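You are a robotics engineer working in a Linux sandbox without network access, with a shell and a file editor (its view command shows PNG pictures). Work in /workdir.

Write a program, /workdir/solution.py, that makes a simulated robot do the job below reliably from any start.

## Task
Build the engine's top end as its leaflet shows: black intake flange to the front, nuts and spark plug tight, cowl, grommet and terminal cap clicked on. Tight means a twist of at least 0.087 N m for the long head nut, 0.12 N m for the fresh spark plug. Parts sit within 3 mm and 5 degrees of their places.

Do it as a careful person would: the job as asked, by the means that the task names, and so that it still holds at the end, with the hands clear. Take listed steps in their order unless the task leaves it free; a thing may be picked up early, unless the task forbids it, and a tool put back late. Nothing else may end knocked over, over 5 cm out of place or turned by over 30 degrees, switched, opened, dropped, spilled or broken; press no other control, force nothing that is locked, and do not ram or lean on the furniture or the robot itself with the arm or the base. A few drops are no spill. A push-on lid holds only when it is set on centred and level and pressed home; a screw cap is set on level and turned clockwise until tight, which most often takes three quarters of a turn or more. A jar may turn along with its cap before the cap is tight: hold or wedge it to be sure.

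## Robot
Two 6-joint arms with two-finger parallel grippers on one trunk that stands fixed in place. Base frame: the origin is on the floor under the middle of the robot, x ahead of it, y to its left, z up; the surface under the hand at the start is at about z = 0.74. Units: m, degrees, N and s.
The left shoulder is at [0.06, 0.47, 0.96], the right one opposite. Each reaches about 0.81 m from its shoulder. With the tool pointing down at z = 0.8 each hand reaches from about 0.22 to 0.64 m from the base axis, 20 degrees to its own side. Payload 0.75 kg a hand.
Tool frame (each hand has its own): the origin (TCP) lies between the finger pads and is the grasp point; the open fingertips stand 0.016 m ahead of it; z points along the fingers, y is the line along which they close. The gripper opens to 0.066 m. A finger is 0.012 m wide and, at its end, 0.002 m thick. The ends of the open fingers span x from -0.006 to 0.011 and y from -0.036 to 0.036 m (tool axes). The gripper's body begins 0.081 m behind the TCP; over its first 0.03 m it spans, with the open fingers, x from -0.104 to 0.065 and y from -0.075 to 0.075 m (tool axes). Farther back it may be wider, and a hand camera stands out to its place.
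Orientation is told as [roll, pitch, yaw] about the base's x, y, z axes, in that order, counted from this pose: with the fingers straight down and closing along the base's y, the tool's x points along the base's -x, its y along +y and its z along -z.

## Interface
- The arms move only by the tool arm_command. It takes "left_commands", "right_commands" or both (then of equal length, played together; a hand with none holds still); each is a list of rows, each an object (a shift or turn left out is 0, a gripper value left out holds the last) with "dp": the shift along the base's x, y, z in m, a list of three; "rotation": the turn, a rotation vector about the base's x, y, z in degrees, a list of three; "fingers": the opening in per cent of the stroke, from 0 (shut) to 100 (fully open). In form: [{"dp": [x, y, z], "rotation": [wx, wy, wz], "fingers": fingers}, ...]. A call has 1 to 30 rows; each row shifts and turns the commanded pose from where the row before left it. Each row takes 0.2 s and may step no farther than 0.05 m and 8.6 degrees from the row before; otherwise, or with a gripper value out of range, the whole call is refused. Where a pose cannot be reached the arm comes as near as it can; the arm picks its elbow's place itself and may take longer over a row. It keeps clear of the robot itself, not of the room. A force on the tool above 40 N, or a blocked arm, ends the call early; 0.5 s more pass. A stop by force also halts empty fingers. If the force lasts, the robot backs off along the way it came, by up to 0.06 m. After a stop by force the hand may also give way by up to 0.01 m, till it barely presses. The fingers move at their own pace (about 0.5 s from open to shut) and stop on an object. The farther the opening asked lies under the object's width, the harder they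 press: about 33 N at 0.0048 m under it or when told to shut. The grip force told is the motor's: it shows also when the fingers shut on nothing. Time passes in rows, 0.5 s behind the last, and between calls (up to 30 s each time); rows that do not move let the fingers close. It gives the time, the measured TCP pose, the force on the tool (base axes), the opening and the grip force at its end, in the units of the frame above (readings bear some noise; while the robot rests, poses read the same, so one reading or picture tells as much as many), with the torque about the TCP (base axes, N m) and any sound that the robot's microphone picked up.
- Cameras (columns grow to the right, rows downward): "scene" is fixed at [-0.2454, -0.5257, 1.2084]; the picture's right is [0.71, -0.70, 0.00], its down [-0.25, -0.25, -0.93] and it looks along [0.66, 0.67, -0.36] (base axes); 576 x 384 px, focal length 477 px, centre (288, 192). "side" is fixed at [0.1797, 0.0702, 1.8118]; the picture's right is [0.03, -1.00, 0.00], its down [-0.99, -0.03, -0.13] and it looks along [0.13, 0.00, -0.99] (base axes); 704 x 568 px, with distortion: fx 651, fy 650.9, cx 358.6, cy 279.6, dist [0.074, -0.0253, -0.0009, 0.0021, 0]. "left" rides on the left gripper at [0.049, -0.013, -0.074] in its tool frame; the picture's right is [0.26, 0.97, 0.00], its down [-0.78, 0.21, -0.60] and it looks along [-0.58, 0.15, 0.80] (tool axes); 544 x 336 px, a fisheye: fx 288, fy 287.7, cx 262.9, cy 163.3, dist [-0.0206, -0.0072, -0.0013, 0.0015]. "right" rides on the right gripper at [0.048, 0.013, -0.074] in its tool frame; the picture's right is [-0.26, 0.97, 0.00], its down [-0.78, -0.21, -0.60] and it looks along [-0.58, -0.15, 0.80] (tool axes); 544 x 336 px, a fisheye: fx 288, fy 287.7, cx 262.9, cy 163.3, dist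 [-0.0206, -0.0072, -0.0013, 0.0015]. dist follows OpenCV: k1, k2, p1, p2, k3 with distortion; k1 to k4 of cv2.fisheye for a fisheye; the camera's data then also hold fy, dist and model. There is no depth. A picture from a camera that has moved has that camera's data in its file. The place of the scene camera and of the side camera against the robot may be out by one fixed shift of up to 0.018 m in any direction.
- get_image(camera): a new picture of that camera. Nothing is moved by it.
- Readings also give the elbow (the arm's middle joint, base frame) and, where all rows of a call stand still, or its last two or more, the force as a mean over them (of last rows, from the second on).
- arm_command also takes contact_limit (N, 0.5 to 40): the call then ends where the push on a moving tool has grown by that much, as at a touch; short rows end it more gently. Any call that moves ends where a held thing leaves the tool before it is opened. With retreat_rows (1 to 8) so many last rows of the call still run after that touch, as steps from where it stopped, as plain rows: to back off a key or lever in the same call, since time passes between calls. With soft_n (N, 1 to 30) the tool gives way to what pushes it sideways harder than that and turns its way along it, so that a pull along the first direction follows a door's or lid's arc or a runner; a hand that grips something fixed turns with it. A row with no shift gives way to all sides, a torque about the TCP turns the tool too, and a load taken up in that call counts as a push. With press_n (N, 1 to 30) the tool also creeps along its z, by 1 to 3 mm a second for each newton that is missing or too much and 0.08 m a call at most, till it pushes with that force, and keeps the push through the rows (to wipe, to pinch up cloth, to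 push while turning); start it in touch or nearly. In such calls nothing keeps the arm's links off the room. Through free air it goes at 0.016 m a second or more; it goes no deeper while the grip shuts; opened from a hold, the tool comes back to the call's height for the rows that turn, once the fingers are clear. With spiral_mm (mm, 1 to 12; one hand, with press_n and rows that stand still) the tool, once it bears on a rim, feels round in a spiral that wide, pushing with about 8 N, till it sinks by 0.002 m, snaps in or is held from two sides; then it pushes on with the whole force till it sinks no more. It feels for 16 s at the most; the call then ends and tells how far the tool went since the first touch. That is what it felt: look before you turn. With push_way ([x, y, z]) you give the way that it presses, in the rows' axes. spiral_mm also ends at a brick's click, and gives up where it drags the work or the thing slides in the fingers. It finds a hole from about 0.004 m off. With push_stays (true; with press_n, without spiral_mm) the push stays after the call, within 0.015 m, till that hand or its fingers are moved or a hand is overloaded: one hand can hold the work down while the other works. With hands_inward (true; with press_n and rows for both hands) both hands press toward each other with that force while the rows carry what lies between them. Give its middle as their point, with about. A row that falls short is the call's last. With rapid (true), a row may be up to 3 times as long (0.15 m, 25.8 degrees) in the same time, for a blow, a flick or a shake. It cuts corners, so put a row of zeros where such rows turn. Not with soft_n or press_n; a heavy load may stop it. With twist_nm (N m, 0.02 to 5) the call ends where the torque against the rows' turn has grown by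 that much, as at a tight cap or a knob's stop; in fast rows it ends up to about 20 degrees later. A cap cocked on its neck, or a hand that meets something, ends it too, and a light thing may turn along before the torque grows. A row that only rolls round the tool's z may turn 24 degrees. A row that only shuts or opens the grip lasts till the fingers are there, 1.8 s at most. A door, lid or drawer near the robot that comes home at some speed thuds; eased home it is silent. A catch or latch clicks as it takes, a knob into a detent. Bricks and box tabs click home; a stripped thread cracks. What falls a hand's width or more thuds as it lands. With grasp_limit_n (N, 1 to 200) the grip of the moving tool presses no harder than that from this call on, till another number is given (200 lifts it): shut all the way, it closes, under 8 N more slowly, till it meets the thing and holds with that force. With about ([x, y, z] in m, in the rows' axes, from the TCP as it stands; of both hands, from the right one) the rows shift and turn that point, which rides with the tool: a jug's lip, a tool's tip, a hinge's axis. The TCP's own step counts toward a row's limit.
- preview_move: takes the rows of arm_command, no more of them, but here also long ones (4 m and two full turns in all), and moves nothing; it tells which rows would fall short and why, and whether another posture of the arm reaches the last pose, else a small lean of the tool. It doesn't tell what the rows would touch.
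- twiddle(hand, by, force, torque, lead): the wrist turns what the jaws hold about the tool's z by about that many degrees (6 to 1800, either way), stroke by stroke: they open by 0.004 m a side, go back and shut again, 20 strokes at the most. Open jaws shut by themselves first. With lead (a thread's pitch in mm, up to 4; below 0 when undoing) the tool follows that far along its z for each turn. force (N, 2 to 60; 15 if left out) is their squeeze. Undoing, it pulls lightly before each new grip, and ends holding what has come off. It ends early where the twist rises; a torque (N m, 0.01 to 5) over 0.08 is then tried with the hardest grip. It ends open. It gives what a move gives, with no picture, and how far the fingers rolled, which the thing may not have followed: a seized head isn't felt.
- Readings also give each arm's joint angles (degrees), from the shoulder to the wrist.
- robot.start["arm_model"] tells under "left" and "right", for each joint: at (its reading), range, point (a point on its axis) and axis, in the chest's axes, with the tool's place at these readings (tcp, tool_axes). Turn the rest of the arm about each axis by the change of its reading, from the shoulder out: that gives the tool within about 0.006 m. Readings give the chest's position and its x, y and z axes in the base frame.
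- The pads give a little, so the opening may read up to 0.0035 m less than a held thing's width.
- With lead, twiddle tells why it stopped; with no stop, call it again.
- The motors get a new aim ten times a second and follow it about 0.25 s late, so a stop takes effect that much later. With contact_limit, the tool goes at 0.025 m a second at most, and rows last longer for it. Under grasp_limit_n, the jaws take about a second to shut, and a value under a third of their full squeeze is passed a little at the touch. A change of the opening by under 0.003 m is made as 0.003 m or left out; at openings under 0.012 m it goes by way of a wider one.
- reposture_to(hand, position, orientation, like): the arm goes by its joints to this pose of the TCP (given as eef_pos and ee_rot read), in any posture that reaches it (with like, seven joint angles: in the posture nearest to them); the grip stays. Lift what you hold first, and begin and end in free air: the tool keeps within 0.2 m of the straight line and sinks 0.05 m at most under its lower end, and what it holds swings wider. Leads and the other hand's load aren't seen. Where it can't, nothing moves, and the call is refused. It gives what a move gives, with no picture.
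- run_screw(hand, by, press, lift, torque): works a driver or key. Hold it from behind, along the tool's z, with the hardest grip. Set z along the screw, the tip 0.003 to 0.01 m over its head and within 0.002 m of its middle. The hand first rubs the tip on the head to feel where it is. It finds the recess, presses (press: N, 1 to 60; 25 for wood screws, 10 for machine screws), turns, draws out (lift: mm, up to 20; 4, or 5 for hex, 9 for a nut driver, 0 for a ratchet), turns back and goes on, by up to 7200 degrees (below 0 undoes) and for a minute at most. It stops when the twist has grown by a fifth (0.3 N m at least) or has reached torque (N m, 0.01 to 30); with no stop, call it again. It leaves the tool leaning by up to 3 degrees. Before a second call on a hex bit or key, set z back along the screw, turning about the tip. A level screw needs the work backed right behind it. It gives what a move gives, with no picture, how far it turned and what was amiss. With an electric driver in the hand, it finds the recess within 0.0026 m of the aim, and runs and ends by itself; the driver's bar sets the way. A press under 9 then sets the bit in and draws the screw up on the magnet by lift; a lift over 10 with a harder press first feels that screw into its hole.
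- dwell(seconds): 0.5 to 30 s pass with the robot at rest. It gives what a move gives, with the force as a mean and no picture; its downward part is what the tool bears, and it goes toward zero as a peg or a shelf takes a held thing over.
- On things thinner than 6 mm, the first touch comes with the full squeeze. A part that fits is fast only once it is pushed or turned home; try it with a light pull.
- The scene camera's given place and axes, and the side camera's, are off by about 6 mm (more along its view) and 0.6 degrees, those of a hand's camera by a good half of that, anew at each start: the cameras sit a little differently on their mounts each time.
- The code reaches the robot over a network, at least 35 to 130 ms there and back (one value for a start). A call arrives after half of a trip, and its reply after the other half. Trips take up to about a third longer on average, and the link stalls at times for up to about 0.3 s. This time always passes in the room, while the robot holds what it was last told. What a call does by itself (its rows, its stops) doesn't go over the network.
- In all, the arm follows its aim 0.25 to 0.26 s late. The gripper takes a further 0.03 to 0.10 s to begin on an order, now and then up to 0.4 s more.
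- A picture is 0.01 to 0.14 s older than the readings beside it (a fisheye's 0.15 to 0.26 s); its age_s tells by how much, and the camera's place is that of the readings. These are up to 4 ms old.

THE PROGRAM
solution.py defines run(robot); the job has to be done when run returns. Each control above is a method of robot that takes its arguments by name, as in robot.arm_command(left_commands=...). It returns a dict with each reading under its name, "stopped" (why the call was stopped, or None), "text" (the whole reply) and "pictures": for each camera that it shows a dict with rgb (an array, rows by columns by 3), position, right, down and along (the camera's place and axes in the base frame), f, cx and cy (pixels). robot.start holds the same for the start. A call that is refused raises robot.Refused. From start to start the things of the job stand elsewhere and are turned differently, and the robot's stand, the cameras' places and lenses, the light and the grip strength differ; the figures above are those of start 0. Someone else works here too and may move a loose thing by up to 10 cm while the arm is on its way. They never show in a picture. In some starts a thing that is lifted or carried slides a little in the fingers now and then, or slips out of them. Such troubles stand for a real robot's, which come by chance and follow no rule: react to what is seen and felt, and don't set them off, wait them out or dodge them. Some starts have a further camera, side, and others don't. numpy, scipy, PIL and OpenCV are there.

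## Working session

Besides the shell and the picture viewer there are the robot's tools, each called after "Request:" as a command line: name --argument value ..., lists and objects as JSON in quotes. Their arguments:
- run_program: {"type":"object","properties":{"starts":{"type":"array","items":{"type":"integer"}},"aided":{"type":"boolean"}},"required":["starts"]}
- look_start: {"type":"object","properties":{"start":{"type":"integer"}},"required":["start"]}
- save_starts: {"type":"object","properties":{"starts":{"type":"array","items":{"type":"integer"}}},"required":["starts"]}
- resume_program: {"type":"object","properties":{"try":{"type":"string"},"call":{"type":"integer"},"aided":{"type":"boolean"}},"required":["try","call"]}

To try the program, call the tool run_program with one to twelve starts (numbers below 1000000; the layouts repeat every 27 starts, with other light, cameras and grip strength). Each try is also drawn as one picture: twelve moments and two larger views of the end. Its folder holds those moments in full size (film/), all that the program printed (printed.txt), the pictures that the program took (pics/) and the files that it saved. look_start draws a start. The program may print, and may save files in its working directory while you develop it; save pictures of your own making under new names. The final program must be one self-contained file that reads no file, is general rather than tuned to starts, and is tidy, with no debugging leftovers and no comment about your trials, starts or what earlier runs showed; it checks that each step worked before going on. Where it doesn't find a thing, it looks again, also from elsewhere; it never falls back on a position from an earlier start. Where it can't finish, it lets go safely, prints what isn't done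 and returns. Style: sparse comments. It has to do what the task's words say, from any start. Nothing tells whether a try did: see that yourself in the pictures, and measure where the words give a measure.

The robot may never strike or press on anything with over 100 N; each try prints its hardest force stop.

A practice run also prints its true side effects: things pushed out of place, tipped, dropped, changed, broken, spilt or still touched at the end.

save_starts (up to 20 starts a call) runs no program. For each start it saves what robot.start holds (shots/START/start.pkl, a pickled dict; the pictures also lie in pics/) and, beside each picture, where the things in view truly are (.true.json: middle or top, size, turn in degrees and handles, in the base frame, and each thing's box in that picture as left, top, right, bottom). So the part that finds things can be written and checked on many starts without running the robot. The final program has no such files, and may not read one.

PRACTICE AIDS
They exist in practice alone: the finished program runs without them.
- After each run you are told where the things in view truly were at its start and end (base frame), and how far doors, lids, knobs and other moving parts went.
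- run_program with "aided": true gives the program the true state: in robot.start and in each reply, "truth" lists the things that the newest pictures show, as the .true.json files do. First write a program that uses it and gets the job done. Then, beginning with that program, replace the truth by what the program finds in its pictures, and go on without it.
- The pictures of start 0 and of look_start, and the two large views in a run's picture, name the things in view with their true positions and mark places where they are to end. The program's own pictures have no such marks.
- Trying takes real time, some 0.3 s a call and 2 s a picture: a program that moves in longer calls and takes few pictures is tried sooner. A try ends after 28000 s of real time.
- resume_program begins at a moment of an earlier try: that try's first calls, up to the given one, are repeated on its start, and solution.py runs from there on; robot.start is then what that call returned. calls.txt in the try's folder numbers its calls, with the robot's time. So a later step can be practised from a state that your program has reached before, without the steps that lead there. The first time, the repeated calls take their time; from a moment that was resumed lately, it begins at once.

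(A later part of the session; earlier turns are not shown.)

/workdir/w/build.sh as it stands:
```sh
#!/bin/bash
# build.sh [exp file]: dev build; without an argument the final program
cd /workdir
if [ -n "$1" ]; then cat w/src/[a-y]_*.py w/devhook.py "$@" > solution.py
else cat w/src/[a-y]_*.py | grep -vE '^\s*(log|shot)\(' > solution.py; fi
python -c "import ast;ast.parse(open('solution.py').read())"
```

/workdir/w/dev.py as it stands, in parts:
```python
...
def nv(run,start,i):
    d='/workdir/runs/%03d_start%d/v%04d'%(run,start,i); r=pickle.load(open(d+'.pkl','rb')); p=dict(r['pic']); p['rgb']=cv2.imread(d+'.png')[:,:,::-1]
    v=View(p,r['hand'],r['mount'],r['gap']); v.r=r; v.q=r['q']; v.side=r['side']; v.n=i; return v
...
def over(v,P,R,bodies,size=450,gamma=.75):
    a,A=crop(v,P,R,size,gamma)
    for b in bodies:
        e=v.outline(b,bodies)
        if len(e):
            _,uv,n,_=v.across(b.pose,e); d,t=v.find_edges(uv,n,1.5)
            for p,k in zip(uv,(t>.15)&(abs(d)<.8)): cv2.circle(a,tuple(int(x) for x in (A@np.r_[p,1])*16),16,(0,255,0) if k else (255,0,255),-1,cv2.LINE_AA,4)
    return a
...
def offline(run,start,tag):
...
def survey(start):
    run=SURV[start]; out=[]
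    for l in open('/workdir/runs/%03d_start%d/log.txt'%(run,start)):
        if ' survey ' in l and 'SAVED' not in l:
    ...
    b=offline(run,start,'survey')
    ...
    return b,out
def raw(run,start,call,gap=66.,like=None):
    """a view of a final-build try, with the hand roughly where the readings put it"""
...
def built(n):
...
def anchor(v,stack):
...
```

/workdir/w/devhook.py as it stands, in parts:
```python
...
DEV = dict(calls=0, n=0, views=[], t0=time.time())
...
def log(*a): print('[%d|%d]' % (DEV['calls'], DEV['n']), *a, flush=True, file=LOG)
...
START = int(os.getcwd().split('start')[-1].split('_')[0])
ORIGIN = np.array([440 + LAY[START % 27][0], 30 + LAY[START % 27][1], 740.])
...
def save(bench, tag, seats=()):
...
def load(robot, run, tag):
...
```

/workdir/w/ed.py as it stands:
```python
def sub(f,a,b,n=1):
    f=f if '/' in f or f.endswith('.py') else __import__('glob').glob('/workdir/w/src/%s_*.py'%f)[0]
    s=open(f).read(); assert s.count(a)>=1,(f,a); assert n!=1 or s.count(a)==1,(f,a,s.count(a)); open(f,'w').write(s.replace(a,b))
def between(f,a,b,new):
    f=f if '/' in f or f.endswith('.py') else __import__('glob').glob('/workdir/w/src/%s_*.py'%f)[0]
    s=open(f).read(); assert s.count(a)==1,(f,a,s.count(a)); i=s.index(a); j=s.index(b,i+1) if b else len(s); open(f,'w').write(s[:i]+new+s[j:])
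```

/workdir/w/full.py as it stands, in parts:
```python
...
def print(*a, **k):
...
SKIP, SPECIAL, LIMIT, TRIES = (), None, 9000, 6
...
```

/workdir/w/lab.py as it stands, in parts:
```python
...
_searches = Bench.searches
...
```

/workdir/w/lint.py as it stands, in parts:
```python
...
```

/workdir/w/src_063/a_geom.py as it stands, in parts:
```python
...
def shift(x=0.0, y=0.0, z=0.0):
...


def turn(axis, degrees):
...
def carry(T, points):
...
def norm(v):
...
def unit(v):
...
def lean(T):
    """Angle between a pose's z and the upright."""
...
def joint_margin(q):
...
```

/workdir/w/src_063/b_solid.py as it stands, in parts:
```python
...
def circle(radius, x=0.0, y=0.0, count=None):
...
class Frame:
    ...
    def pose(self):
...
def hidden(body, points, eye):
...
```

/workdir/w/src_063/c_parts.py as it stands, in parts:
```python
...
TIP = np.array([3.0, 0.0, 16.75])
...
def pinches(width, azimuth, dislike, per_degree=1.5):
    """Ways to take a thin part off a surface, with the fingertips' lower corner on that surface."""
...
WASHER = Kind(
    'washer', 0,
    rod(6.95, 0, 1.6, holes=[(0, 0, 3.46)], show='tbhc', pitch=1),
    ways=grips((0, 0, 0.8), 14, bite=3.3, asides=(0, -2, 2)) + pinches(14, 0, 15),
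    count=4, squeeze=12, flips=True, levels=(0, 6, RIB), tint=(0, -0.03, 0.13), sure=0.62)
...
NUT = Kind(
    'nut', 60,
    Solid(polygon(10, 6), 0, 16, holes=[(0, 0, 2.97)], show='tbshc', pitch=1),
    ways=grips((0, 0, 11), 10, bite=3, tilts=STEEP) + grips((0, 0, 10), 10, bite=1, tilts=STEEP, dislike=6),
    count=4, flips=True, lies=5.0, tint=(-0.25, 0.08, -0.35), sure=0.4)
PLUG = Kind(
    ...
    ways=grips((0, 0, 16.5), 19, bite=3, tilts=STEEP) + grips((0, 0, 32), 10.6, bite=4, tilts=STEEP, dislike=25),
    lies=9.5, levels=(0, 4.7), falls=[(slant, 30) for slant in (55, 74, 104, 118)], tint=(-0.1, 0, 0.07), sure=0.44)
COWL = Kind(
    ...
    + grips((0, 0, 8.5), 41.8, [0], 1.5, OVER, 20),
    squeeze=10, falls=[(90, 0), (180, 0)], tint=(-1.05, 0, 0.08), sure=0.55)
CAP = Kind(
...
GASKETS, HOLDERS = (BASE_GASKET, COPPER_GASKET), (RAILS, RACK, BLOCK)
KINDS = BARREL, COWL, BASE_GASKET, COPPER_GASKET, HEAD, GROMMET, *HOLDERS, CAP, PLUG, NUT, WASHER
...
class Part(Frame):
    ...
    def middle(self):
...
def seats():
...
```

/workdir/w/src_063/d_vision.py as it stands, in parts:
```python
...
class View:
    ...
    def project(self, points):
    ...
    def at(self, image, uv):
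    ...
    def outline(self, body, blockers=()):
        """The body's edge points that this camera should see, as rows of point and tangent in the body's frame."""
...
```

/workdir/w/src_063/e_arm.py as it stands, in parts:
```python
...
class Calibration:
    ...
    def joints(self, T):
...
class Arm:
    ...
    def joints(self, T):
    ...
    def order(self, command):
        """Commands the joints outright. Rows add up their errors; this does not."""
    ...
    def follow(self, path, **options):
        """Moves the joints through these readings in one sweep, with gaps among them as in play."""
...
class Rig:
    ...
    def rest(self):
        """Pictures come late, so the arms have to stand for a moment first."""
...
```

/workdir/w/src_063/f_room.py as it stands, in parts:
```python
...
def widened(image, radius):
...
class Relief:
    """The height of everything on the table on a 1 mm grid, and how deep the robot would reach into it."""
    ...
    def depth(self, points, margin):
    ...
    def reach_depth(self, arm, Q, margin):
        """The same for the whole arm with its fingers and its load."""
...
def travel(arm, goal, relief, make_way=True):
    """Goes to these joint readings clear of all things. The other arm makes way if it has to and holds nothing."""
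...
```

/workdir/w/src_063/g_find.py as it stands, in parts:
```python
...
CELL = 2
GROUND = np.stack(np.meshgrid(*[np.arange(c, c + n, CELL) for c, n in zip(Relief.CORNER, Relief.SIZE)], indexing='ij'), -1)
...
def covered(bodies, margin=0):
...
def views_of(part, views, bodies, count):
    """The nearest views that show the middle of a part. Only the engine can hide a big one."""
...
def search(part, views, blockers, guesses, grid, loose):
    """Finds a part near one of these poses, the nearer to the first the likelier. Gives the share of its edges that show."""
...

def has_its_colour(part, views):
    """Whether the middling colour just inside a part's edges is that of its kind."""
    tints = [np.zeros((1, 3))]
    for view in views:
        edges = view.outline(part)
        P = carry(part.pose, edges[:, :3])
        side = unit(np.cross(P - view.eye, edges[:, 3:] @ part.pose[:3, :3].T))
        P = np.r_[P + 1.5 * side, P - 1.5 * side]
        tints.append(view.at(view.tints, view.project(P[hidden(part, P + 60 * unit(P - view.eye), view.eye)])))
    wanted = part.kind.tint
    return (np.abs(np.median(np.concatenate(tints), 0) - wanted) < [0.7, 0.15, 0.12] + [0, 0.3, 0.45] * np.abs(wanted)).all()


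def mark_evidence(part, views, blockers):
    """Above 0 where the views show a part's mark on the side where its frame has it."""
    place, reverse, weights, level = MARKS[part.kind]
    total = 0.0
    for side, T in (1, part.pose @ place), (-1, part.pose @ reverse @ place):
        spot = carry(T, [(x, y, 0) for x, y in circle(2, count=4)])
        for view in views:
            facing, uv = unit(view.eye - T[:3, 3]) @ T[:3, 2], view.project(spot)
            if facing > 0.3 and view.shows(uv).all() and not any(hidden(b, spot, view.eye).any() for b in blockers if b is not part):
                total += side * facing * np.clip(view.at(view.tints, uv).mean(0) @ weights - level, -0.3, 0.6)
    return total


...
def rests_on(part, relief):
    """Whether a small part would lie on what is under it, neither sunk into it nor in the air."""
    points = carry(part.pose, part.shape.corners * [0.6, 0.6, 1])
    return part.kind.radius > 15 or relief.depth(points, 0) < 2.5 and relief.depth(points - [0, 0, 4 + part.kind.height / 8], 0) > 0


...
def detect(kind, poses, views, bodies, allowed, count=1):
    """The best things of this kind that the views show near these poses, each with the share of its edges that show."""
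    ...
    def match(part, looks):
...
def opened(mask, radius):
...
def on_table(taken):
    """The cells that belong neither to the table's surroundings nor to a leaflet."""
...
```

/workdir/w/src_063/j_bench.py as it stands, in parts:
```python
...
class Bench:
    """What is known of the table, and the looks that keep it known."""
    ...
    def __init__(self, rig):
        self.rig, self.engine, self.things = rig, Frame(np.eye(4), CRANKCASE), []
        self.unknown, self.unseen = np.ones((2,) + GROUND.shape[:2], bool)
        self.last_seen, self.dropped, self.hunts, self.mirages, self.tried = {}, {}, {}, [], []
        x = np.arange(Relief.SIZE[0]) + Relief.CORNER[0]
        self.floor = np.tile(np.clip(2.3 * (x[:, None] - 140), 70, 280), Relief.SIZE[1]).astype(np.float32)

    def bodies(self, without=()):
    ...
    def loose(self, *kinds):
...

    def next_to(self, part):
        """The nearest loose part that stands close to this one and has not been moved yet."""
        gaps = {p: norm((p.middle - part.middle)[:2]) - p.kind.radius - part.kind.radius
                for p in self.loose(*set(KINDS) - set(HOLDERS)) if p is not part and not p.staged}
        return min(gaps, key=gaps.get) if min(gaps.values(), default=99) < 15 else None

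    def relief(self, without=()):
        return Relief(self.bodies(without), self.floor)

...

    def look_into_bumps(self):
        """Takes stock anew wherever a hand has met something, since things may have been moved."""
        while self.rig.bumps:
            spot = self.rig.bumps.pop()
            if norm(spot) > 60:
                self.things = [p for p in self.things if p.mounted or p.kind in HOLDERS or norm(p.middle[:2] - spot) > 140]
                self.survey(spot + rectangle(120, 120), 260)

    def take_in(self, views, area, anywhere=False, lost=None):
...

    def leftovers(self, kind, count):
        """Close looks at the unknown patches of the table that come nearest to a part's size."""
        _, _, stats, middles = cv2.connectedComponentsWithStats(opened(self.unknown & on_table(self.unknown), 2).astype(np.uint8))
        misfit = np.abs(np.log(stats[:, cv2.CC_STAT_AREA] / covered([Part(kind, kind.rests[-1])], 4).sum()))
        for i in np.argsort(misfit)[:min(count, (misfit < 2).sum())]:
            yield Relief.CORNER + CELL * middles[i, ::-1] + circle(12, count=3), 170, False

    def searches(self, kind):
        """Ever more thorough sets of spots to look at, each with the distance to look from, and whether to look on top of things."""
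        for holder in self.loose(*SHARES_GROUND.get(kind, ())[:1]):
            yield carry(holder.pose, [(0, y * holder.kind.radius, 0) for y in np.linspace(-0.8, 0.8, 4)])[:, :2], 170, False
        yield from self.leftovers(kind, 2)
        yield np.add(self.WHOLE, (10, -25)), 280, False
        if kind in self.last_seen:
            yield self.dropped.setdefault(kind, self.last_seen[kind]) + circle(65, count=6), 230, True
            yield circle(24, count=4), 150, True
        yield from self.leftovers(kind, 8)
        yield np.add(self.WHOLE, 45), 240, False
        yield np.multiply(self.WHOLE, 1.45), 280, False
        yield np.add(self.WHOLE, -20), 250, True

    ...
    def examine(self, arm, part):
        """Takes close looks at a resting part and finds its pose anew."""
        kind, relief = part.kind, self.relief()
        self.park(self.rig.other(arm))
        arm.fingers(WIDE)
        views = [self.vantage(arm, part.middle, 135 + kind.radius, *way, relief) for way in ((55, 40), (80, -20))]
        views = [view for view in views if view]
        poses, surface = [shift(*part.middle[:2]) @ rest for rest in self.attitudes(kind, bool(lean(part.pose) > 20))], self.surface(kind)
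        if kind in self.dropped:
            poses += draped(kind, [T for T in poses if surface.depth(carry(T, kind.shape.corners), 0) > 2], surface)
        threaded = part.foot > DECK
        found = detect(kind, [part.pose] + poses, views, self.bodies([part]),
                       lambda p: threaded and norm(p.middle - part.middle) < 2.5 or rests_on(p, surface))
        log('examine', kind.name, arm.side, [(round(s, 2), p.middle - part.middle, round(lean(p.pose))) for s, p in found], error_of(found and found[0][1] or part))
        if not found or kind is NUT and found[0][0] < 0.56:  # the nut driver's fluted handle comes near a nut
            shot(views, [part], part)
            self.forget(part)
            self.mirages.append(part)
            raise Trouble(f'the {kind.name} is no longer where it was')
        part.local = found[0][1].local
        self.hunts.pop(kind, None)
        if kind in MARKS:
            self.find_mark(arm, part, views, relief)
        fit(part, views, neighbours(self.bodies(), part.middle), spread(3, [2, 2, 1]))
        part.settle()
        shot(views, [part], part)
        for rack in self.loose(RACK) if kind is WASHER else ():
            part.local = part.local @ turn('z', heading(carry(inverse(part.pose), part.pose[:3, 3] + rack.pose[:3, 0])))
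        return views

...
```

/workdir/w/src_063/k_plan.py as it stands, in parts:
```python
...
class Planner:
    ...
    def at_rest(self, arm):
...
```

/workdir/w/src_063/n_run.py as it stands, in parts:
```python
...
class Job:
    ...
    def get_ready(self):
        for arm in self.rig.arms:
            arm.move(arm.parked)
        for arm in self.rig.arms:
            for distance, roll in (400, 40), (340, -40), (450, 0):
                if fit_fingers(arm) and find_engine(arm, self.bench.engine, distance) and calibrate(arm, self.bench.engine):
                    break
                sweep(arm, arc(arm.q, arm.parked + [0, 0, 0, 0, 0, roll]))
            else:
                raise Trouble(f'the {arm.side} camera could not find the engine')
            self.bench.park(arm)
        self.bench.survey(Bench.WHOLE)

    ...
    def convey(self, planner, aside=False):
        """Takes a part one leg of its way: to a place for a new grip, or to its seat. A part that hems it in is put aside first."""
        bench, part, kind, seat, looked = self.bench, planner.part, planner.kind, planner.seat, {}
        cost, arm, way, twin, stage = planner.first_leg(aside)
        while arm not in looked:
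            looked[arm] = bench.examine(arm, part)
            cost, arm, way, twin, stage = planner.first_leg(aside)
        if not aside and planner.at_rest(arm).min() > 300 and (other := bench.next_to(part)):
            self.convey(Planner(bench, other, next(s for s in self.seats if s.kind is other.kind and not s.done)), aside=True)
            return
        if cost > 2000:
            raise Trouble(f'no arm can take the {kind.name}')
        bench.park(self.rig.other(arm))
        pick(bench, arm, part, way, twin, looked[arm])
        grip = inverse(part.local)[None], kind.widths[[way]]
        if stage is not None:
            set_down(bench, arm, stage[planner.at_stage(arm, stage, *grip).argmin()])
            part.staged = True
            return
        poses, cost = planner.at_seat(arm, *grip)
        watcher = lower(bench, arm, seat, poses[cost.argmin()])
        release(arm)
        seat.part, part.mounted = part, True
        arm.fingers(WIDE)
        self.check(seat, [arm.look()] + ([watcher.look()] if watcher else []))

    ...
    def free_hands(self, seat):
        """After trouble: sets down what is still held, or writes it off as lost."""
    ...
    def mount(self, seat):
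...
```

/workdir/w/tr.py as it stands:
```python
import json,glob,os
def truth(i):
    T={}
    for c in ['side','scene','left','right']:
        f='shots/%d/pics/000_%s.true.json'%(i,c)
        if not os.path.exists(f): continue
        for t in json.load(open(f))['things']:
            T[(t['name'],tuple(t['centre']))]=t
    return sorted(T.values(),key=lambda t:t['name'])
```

```bash
cd /workdir/w; cat > /tmp/e1.py <<'EOF'
from ed import *
between('g','def has_its_colour(','def mark_evidence(','''def beside_edges(part, views):
    """The colours on the two sides of a part's edges, and which of them lie on the part."""
    tints, inside = [np.zeros((2, 1, 3))], [[[True], [False]]]
    for view in views:
        edges = view.outline(part)
        P = carry(part.pose, edges[:, :3])
        side = unit(np.cross(P - view.eye, edges[:, 3:] @ part.pose[:3, :3].T))
        P = np.r_[P + 1.5 * side, P - 1.5 * side]
        tints.append(view.at(view.tints, view.project(P)).reshape(2, len(edges), 3))
        inside.append(hidden(part, P + 60 * unit(P - view.eye), view.eye).reshape(2, len(edges)))
    return np.concatenate(tints, 1), np.concatenate(inside, 1)


def has_its_colour(part, views):
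    (tints, inside), wanted = beside_edges(part, views), part.kind.tint
    return (np.abs(np.median(tints[inside], 0) - wanted) < [0.7, 0.15, 0.12] + [0, 0.3, 0.45] * np.abs(wanted)).all()


def is_brass(part, views):
    """Whether a part is yellower than what is round it, nearly all the way round."""
    tints, inside = beside_edges(part, views)
    bluer = (tints[0, :, 2] - tints[1, :, 2]) * np.where(inside[0], 1, -1)
    return (bluer[inside[0] != inside[1]] < -0.08).mean() > 0.78


''')
sub('g','''    return part.kind.radius > 15 or relief.depth(points, 0) < 2.5 and''','''    core = part.middle + (points - part.middle) * [0.5, 0.5, 1]
    return part.kind.radius > 15 or relief.depth(core, 0) < 2.5 and''')
sub('j','''if not found or kind is NUT and found[0][0] < 0.56:  # the nut driver's fluted handle comes near a nut''','''if not found or kind is NUT and found[0][0] < 0.56 and not is_brass(found[0][1], views):  # the driver's handle is much like a nut''')
between('j','    def next_to(','    def relief(','''    def next_to(self, part):
        """The nearest loose part that stands close to this one and has not been moved yet."""
        away = CELL * cv2.distanceTransform((~covered([part])).astype(np.uint8), cv2.DIST_L2, 3)
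        gaps = {p: away[covered([p])].min(initial=99) for p in self.loose(*set(KINDS) - set(HOLDERS)) if p is not part and not p.staged}
        return min(gaps, key=gaps.get) if min(gaps.values(), default=99) < 15 else None

''')
between('j','    def leftovers(','    def searches(','''    def leftovers(self, kind, count):
        """Close looks at the unknown patches of the table that are likeliest to be a part: new ones of its size, near where it was."""
        _, labels, stats, middles = cv2.connectedComponentsWithStats(opened(self.unknown & on_table(self.unknown), 2).astype(np.uint8))
        areas, middles = stats[:, cv2.CC_STAT_AREA], Relief.CORNER + CELL * middles[:, ::-1]
        misfit = np.abs(np.log(areas / covered([Part(kind, kind.rests[-1])], 4).sum()))
        doubt = misfit + 2 * np.bincount(labels.ravel(), self.clutter.ravel()) / areas + norm(middles - self.last_seen.get(kind, middles)) / 200
        for i in [i for i in np.argsort(doubt) if misfit[i] < 2][:count]:
            yield middles[i] + circle(12, count=3), 170, False

''')
sub('j','''        self.unknown, self.unseen = np.ones((2,) + GROUND.shape[:2], bool)''','''        self.unknown, self.unseen, self.clutter = np.ones((3,) + GROUND.shape[:2], bool)''')
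sub('j','''    def look_into_bumps(self):''','''    def take_stock(self):
        self.survey(self.WHOLE)
        self.clutter = widened(self.unknown.astype(np.uint8), 2) > 0

    def look_into_bumps(self):''')
sub('j','''"""Takes stock anew wherever''','''"""Looks anew wherever''')
sub('n','self.bench.survey(Bench.WHOLE)','self.bench.take_stock()')
sub('n','''        if not aside and planner.at_rest(arm).min() > 300 and (other := bench.next_to(part)):''','''        awkward = planner.at_rest(arm).min() + 120 * sum(norm(carry(T, TIP) - part.middle) < 12 + kind.radius for T in bench.tried)
        if not aside and awkward > 200 and (other := bench.next_to(part)):''')
sub('c','pinches(14, 0, 15)','pinches(14, 0, 15, 2.5)')
EOF
cp /tmp/e1.py e1.py; python e1.py; cd ..; grep -h ' plan ' runs/05[5-9]*/log.txt | python -c "
import sys,re,collections,numpy as np
C=collections.defaultdict(list)
for l in sys.stdin:
    m=re.search(r'plan (.*?) (left|right) .* pick (\S+)',l); C[m[1]].append(float(m[3]))
for k,v in C.items(): print(k,len(v),np.percentile(np.minimum(v,9999),[50,90,95,99]).round())
"
```

```text
base gasket 86 [10. 32. 68. 90.]
barrel 124 [11. 29. 38. 45.]
copper gasket 76 [ 9. 24. 25. 28.]
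head 104 [ 8. 22. 74. 75.]
washer 465 [19. 37. 47. 95.]
nut 402 [ 16.  66.  76. 108.]
spark plug 115 [ 13. 145. 170. 189.]
cowl 91 [14. 24. 28. 31.]
grommet 94 [  9.  60. 125. 145.]
terminal cap 106 [  16.   60.  105. 1755.]
```

```bash
cd /workdir/w; cat > b64.py <<'EOF'

LIMIT = 3000; TRIES = 9
_loose = Bench.loose
Bench.loose = lambda self, *kinds: [p for p in _loose(self, *kinds) if not getattr(p, 'veiled', 0) or len(kinds) > 3]
def searches2(self, kind):
    for s in _searches(self, kind):
        if s[1] == 240: break
        save(self, 's%d' % DEV['calls']); log('search', len(s[0]), s[1:], np.mean(s[0], 0).round()); yield s
Bench.searches = searches2
class Held(BaseException): pass
_lower = lower
def lower(bench, arm, seat, goal): raise Held(arm)
RND = np.random.RandomState(START)
def toss(job, arm, home):
    bench, part = job.bench, arm.held; order = [s.kind for s in job.seats]; relief = bench.relief()
    gone = [p for p in bench.things if p.kind in order[:order.index(part.kind)]]
    for _ in range(300):
        d = RND.rand() ** 2 * 130; spot = home - unit(home) * d + RND.randn(2) * (8 + 0.15 * d + _ / 5)
        if norm(spot) < 65 + part.kind.radius or any(norm(p.middle[:2] - spot) < p.kind.radius + part.kind.radius + 12 for p in gone): continue
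        mid = np.r_[spot, relief.depth(np.r_[spot, 0.][None], 14) + 22 + part.kind.height / 2 + RND.rand() * (25 + 0.8 * d)]
        T = arm.hand @ turn('y', RND.uniform(-45, 45)); T = shift(*mid - carry(T @ part.local, [0, 0, part.kind.height / 2])) @ T
        q = arm.calibration.joints(T); q2 = arm.calibration.joints(shift(*-unit(home) * RND.rand() * 14, 6) @ T)
        if min(joint_margin(q), joint_margin(q2)) > 2 and relief.reach_depth(arm, q, 4) == 0: break
    else: q = q2 = arm.q
    travel(arm, q, relief); log('DROP', part.kind.name, part.middle.round(), round(lean(part.pose)))
    try: arm.follow([q2, arm.gap + 12])
    except Trouble: pass
    arm.slipped = True
def cycle(job, seat, home):
    bench = job.bench; bench.tried = []
    try: job.mount(seat)
    except Held as h:
        log('CYCLE ok'); toss(job, h.args[0], home); return True
    except Trouble as trouble:
        log('STOPPED', trouble)
        try: job.free_hands(seat)
        except Trouble: pass
def drop_lab(job, indices, rounds):
    bench = job.bench; homes = {i: [p.middle[:2] for p in _loose(bench, job.seats[i].kind)] for i in indices}; indices = list(indices); n = 0
    while indices:
        for i in list(indices):
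            seat = job.seats[i]; rest = _loose(bench, seat.kind)
            if not rest and seat.kind.count > 1: indices.remove(i); continue
            for p in rest: p.veiled = p is not rest[0]
            bench.hunts.pop(seat.kind, None)
            for _ in range(rounds):
                n += 1; bench.mirages = []
                try:
                    if not cycle(job, seat, homes[i][n % len(homes[i])]):
                        if seat.kind.count == 1: indices.remove(i)
                        for p in bench.loose(seat.kind): bench.things.remove(p)
                        break
                    job.free_hands(seat)
                except Trouble as trouble: log('TROUBLE lab', trouble)
FIRST = 611
def SPECIAL(job):
    k = START - FIRST
    drop_lab(job, *[([4], 99), ([4], 99), ([4], 99), ([4], 99), ([4], 99), ([8], 99), ([8], 99), ([8], 99), ([12, 15], 1), ([12, 15, 14], 1), ([0, 2, 14], 1), ([1, 3, 13], 1)][k])
EOF
cd ..; w/build.sh w/full.py w/lab.py w/b64.py; python w/lint.py; cat > /tmp/t.py <<'EOF'
exec(open('w/dev.py').read()); log=print
S=built(4); V=[raw(63,1007,c) for c in (1361,1365)]; [anchor(v,S) for v in V]
f=detect(NUT,[shift(-52,-108)@r for r in NUT.rests],V,S,lambda p:True); print(f[0][0],is_brass(f[0][1],V),has_its_colour(f[0][1],V),has_its_colour(f[0][1],[]))
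tag=os.path.basename(sorted(glob.glob('runs/062_start607/c*.state'))[0])[:-6]
b=offline(62,607,tag); b.last_seen[NUT]=np.zeros(2)
print([s[0].mean(0) for s in b.leftovers(NUT,3)],[s[0].mean(0) for s in b.leftovers(WASHER,3)], [ (p.kind.name,b.next_to(p) and b.next_to(p).kind.name) for p in b.things])
EOF
python /tmp/t.py
```

```text
unused: ['TRACE', '_lower', 'attempt', 'run', 'shots', 'true_of']
unused local shot {'P', 'ims'}
unused local secure {'seat'}
unused local lower {'goal', 'bench', 'seat'}
0.6830985915492958 True False False
[array([ 204.57, -109.94]), array([  9., 135.]), array([ -52.65, -299.65])] [array([ 204.57, -109.94]), array([ -52.65, -299.65]), array([  9., 135.])] [('barrel', 'cowl'), ('base gasket', None), ('copper gasket', None), ('head', 'cowl'), ('grommet', None), ('gasket rails', 'base gasket'), ('washer rack', 'washer'), ('plug block', 'spark plug'), ('terminal cap', None), ('spark plug', None), ('nut', 'cowl'), ('nut', None), ('nut', 'cowl'), ('nut', None), ('washer', None), ('washer', None), ('washer', None), ('washer', None), ('cowl', None)]
```

```bash
cd /workdir; cat > /tmp/t.py <<'EOF'
exec(open('w/dev.py').read()); log=print
S=built(4); V=[raw(63,1007,c) for c in (1361,1365)]; [anchor(v,S) for v in V]
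f=detect(NUT,[shift(-52,-108)@r for r in NUT.rests],V,S,lambda p:True); p=f[0][1]
for vs in (V[:1],V[1:],V):
    t,i=beside_edges(p,vs); print(np.median(t[i],0),np.percentile(t[i],[25,75],0).ravel(),i.sum())
cv2.imwrite('w/m.png',np.hstack([over(v,p.middle,25,[p],400) for v in V]))
EOF
python /tmp/t.py
```

```text
[-0.38  0.18 -0.67] [-0.55  0.17 -0.7  -0.29  0.19 -0.63] 162
[-0.34  0.15 -0.63] [-0.36  0.14 -0.68 -0.27  0.17 -0.57] 153
[-0.35  0.17 -0.65] [-0.39  0.15 -0.69 -0.27  0.18 -0.59] 314
```

View /workdir/w/m.png

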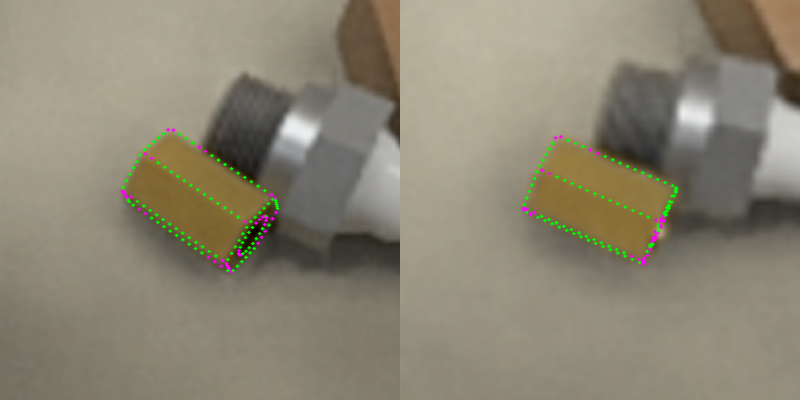

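```bash
cd /workdir; cat > w/x4.py <<'EOF'
exec(open('w/dev.py').read()); log=print
import re,random,collections
half=int(sys.argv[1]); R=collections.defaultdict(list)
for d in sorted(glob.glob('runs/05[3-9]*_start*')+glob.glob('runs/06[0-2]*_start*'))[half::2]:
    try: lines=open(d+'/log.txt').read().split('\n')
    except: continue
    seen=collections.Counter()
    for l in lines:
        m=re.match(r'\[\d+\|(\d+)\] examine (.*?) (left|right) \[\(np.float64\(([\d.]+)\), array\(.*?\), (\d+)\).*TRUE\[(.*?)\] err\[(.*?)\]',l)
        if m:
            kind=[k for k in KINDS if k.name==m[2]][0]; P=np.array(m[6].split(),float); e=np.array(m[7].split(),float); key=(kind,m[3] if kind.radius<15 else 0,45<int(m[5])<135,P[2]<3)
            if norm(e)>4 or seen[key]: continue
            seen[key]=1; P=P+e; n=int(m[1]); run,s=int(d[5:8]),int(d.split('start')[-1])
            if kind.radius>15 and not key[2] and random.random()<.5: continue
            try: vs=[nv(run,s,n-2),nv(run,s,n-1)]
            except Exception: continue
            poses=[shift(*P[:2])@r for r in kind.rests+kind.falls*(int(m[5])>20) if abs(carry(r,[0,0,kind.height/2])[2]-P[2])<3]
            f=detect(kind,poses,vs,[],lambda p:True)
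            if f and norm(f[0][1].middle-P)<5:
                t,i=beside_edges(f[0][1],vs[1:]); R[kind.name,key[2]].append(np.r_[np.median(t[i],0),has_its_colour(f[0][1],vs[1:]),run,s,n])
pickle.dump(dict(R),open('/tmp/tint%d.pkl'%half,'wb'))
EOF
export OMP_NUM_THREADS=1; (timeout 560 python w/x4.py 0 & timeout 560 python w/x4.py 1; wait); cat > w/x5.py <<'EOF'
exec(open('w/dev.py').read())
A,B=[pickle.load(open('/tmp/tint%d.pkl'%h,'rb')) for h in (0,1)]
for k in sorted(set(A)|set(B)):
    X=np.array(A.get(k,[])+B.get(k,[])); kind=[x for x in KINDS if x.name==k[0]][0]; w=kind.tint; tol=[0.7, 0.15, 0.12] + [0, 0.3, 0.45] * np.abs(w)
    print(k,len(X),'pass %.2f'%X[:,3].mean(),'min',X[:,:3].min(0),'med',np.median(X[:,:3],0),'max',X[:,:3].max(0),'gate',w-tol,w+tol)
EOF
python w/x5.py
```

```text
('barrel', False) 24 pass 1.00 min [-0.39 -0.05  0.02] med [-0.11 -0.03  0.09] max [ 0.02 -0.01  0.11] gate [-0.85 -0.19 -0.07] [0.55 0.13 0.25]
('base gasket', False) 21 pass 1.00 min [-0.2  -0.61 -0.14] med [-0.1  -0.58 -0.12] max [ 0.01 -0.55 -0.1 ] gate [-0.7  -0.8  -0.27] [ 0.7  -0.2   0.07]
('copper gasket', False) 34 pass 1.00 min [-0.38  0.22 -0.29] med [-0.08  0.36 -0.22] max [ 0.1   0.41 -0.16] gate [-0.9   0.03 -0.37] [0.5  0.47 0.03]
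('cowl', False) 17 pass 1.00 min [-1.    0.76  0.2 ] med [-0.89  0.94  0.22] max [-0.78  1.08  0.23] gate [-1.6   0.44 -0.01] [-0.2   1.24  0.41]
('cowl', True) 3 pass 1.00 min [-1.08  1.01  0.19] med [-0.95  1.03  0.2 ] max [-0.92  1.05  0.22] gate [-1.6   0.44 -0.01] [-0.2   1.24  0.41]
('grommet', False) 15 pass 1.00 min [-1.31 -0.13  0.06] med [-1.07 -0.05  0.14] max [-0.87 -0.02  0.17] gate [-1.75 -0.15 -0.08] [-0.35  0.15  0.24]
('grommet', True) 1 pass 1.00 min [-1.2  -0.04  0.14] med [-1.2  -0.04  0.14] max [-1.2  -0.04  0.14] gate [-1.75 -0.15 -0.08] [-0.35  0.15  0.24]
('head', False) 43 pass 1.00 min [-0.29 -0.07  0.07] med [-0.13 -0.04  0.1 ] max [ 0.   -0.03  0.13] gate [-0.85 -0.2  -0.06] [0.55 0.12 0.28]
('head', True) 2 pass 1.00 min [-0.29 -0.04  0.03] med [-0.24 -0.02  0.07] max [-0.18 -0.    0.12] gate [-0.85 -0.2  -0.06] [0.55 0.12 0.28]
('nut', False) 73 pass 0.93 min [-0.65  0.04 -0.65] med [-0.24  0.13 -0.48] max [-0.02  0.2  -0.43] gate [-0.95 -0.09 -0.63] [ 0.45  0.25 -0.07]
('nut', True) 51 pass 0.88 min [-0.54  0.06 -0.74] med [-0.33  0.15 -0.59] max [-0.01  0.21 -0.49] gate [-0.95 -0.09 -0.63] [ 0.45  0.25 -0.07]
('spark plug', False) 38 pass 1.00 min [-0.41 -0.14  0.03] med [-0.03 -0.07  0.11] max [ 0.23 -0.03  0.15] gate [-0.8  -0.15 -0.08] [0.6  0.15 0.22]
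('spark plug', True) 13 pass 1.00 min [-0.33 -0.11  0.03] med [-0.15 -0.04  0.05] max [-0.02  0.04  0.07] gate [-0.8  -0.15 -0.08] [0.6  0.15 0.22]
('terminal cap', False) 26 pass 1.00 min [-0.72  0.37 -0.62] med [-0.44  0.5  -0.51] max [-0.24  0.54 -0.45] gate [-1.15  0.14 -0.77] [ 0.25  0.7  -0.13]
('terminal cap', True) 16 pass 1.00 min [-0.76  0.41 -0.66] med [-0.43  0.51 -0.6 ] max [-0.26  0.56 -0.52] gate [-1.15  0.14 -0.77] [ 0.25  0.7  -0.13]
('washer', False) 83 pass 1.00 min [-0.07 -0.14  0.07] med [ 0.21 -0.08  0.16] max [ 0.56 -0.02  0.23] gate [-0.7  -0.19 -0.05] [0.7  0.13 0.31]
('washer', True) 6 pass 1.00 min [-0.45  0.03 -0.04] med [-0.37  0.04  0.03] max [-0.34  0.09  0.05] gate [-0.7  -0.19 -0.05] [0.7  0.13 0.31]
```

```bash
cd /workdir; cat > w/x6.py <<'EOF'
exec(open('w/dev.py').read())
import collections
R=collections.defaultdict(list)
for s in range(108,135):
    try: b,V=survey(s)
    except Exception as e: print(s,e); continue
    for p in b.things:
        vs=views_of(p,V,b.bodies(),3)
        if vs: t,i=beside_edges(p,vs); R[p.kind].append(np.median(t[i],0))
for kind,X in R.items():
    X=np.array(X); w=kind.tint; tol=[0.7, 0.15, 0.12] + [0, 0.3, 0.45] * np.abs(w)
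    print(kind.name,len(X),'min',X.min(0),'2%',np.percentile(X,3,0),'98%',np.percentile(X,97,0),'max',X.max(0),'gate',w-tol,w+tol)
EOF
python w/x6.py
```

```text
base gasket 27 min [-0.05 -0.53 -0.11] 2% [-0.04 -0.53 -0.11] 98% [ 0.06 -0.48 -0.1 ] max [ 0.07 -0.47 -0.1 ] gate [-0.7  -0.8  -0.27] [ 0.7  -0.2   0.07]
copper gasket 27 min [-0.29  0.13 -0.22] 2% [-0.27  0.18 -0.21] 98% [-0.05  0.36 -0.14] max [-0.04  0.36 -0.12] gate [-0.9   0.03 -0.37] [0.5  0.47 0.03]
grommet 27 min [-1.11 -0.06  0.03] 2% [-1.08 -0.06  0.04] 98% [-0.92  0.    0.11] max [-0.91  0.05  0.13] gate [-1.75 -0.15 -0.08] [-0.35  0.15  0.24]
barrel 27 min [-0.31 -0.06  0.05] 2% [-0.28 -0.06  0.06] 98% [ 0.01 -0.02  0.12] max [ 0.03 -0.01  0.12] gate [-0.85 -0.19 -0.07] [0.55 0.13 0.25]
head 27 min [-0.29 -0.07  0.09] 2% [-0.24 -0.06  0.09] 98% [ 0.09 -0.03  0.13] max [ 0.12 -0.03  0.13] gate [-0.85 -0.2  -0.06] [0.55 0.12 0.28]
washer 108 min [-0.41 -0.11 -0.08] 2% [-0.28 -0.1   0.04] 98% [0.42 0.04 0.21] max [0.51 0.1  0.23] gate [-0.7  -0.19 -0.05] [0.7  0.13 0.31]
nut 74 min [-0.51 -0.06 -0.48] 2% [-0.42 -0.03 -0.43] 98% [ 0.16  0.13 -0.04] max [0.28 0.16 0.06] gate [-0.95 -0.09 -0.63] [ 0.45  0.25 -0.07]
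cowl 27 min [-0.97  0.6   0.16] 2% [-0.96  0.7   0.16] 98% [-0.7   1.01  0.21] max [-0.68  1.01  0.22] gate [-1.6   0.44 -0.01] [-0.2   1.24  0.41]
```

```bash
cd /workdir/w; python - <<'EOF'
from ed import *
sub('c','tint=(-0.25, 0.08, -0.35)','tint=(-0.25, 0.1, -0.48)')
sub('c','tint=(-0.1, 0, 0.07)','tint=(-0.1, -0.04, 0.07)')
sub('c','tint=(-1.05, 0, 0.08)','tint=(-1.05, -0.04, 0.1)')
EOF
cd ..; cat > w/x6.py <<'EOF'
exec(open('w/dev.py').read())
import tr
for s in list(range(108,135))[int(sys.argv[1])::2]:
    b,V=survey(s); log=lambda *a:None
    b.things=[]; b.unknown[:]=True; b.unseen[:]=True
    b.take_in(V,np.min([norm(GROUND - spot) for spot in b.WHOLE], 0) < 140)
    T=[np.array(t['centre'])*1e3-ORIGIN for t in tr.truth(s%27) if 'nut' in t['name'] and 'driver' not in t['name']]
    print(s,len(b.things),[(round(float(np.median(t[i],0)[2]),2),round(min(norm(p.middle-x) for x in T))) for p in b.loose(NUT) for t,i in [beside_edges(p,views_of(p,V,b.bodies([p]),3))]],flush=True)
EOF
export OMP_NUM_THREADS=1; time (timeout 560 python w/x6.py 0 & timeout 560 python w/x6.py 1; wait)
```

```text
109 19 [(-0.48, 0), (-0.43, 0), (-0.29, 1), (-0.33, 0)]
108 18 [(-0.33, 1), (-0.31, 1), (-0.39, 0)]
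111 19 [(-0.32, 0), (-0.26, 1), (-0.26, 1), (-0.35, 1)]
110 19 [(-0.48, 1), (-0.46, 1), (-0.33, 1), (-0.45, 0)]
113 19 [(-0.39, 1), (-0.31, 0), (-0.3, 1), (-0.32, 0)]
112 19 [(-0.28, 0), (-0.38, 0), (-0.4, 1), (-0.17, 1)]
115 19 [(-0.44, 1), (-0.27, 0), (-0.42, 0), (-0.23, 0)]
114 19 [(-0.47, 1), (-0.34, 0), (-0.25, 0), (-0.33, 1)]
117 19 [(-0.21, 1), (-0.22, 1), (-0.4, 1), (-0.34, 1)]
116 19 [(-0.48, 0), (-0.4, 0), (-0.34, 1), (-0.37, 0)]
119 19 [(-0.41, 1), (-0.41, 0), (-0.25, 1), (-0.33, 1)]
118 19 [(-0.3, 1), (-0.26, 0), (-0.27, 0), (-0.38, 0)]
121 18 [(-0.3, 1), (-0.16, 0), (-0.39, 1)]
120 19 [(-0.47, 1), (-0.17, 1), (-0.35, 0), (-0.22, 1)]
123 19 [(-0.35, 0), (-0.25, 1), (-0.37, 0), (-0.15, 0)]
122 19 [(-0.33, 0), (-0.26, 0), (-0.39, 0), (-0.38, 0)]
124 19 [(-0.27, 1), (-0.4, 0), (-0.44, 1), (-0.33, 0)]
125 19 [(-0.38, 1), (-0.51, 1), (-0.21, 0), (-0.37, 1)]
126 19 [(-0.37, 1), (-0.36, 1), (-0.3, 0), (-0.34, 0)]
127 18 [(-0.33, 0), (-0.22, 0), (-0.36, 1)]
128 19 [(-0.4, 0), (-0.41, 0), (-0.34, 1), (-0.3, 1)]
129 19 [(-0.3, 0), (-0.38, 0), (-0.29, 1), (-0.4, 1)]
130 19 [(-0.41, 1), (-0.34, 0), (-0.28, 1), (-0.35, 1)]
131 19 [(-0.3, 1), (-0.39, 1), (-0.39, 1), (-0.43, 1)]
132 19 [(-0.48, 1), (-0.36, 1), (-0.48, 0), (-0.33, 1)]
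133 19 [(-0.35, 0), (-0.16, 0), (-0.23, 0), (-0.19, 1)]
134 19 [(-0.37, 0), (-0.28, 1), (-0.35, 0), (-0.37, 1)]
real	7m8.659s
user	13m44.879s
sys	0m0.711s
```

```bash
cd /workdir/w; python - <<'EOF'
from ed import *
sub('c','tint=(-0.25, 0.1, -0.48)','tint=(-0.25, 0.1, -0.45)')
sub('g','[0, 0.3, 0.45]','[0, 0.3, 0.6]')
EOF
cd ..; w/build.sh w/full.py w/lab.py w/b64.py; ls w/resume.txt
```

```text
ls: cannot access 'w/resume.txt': No such file or directory
```

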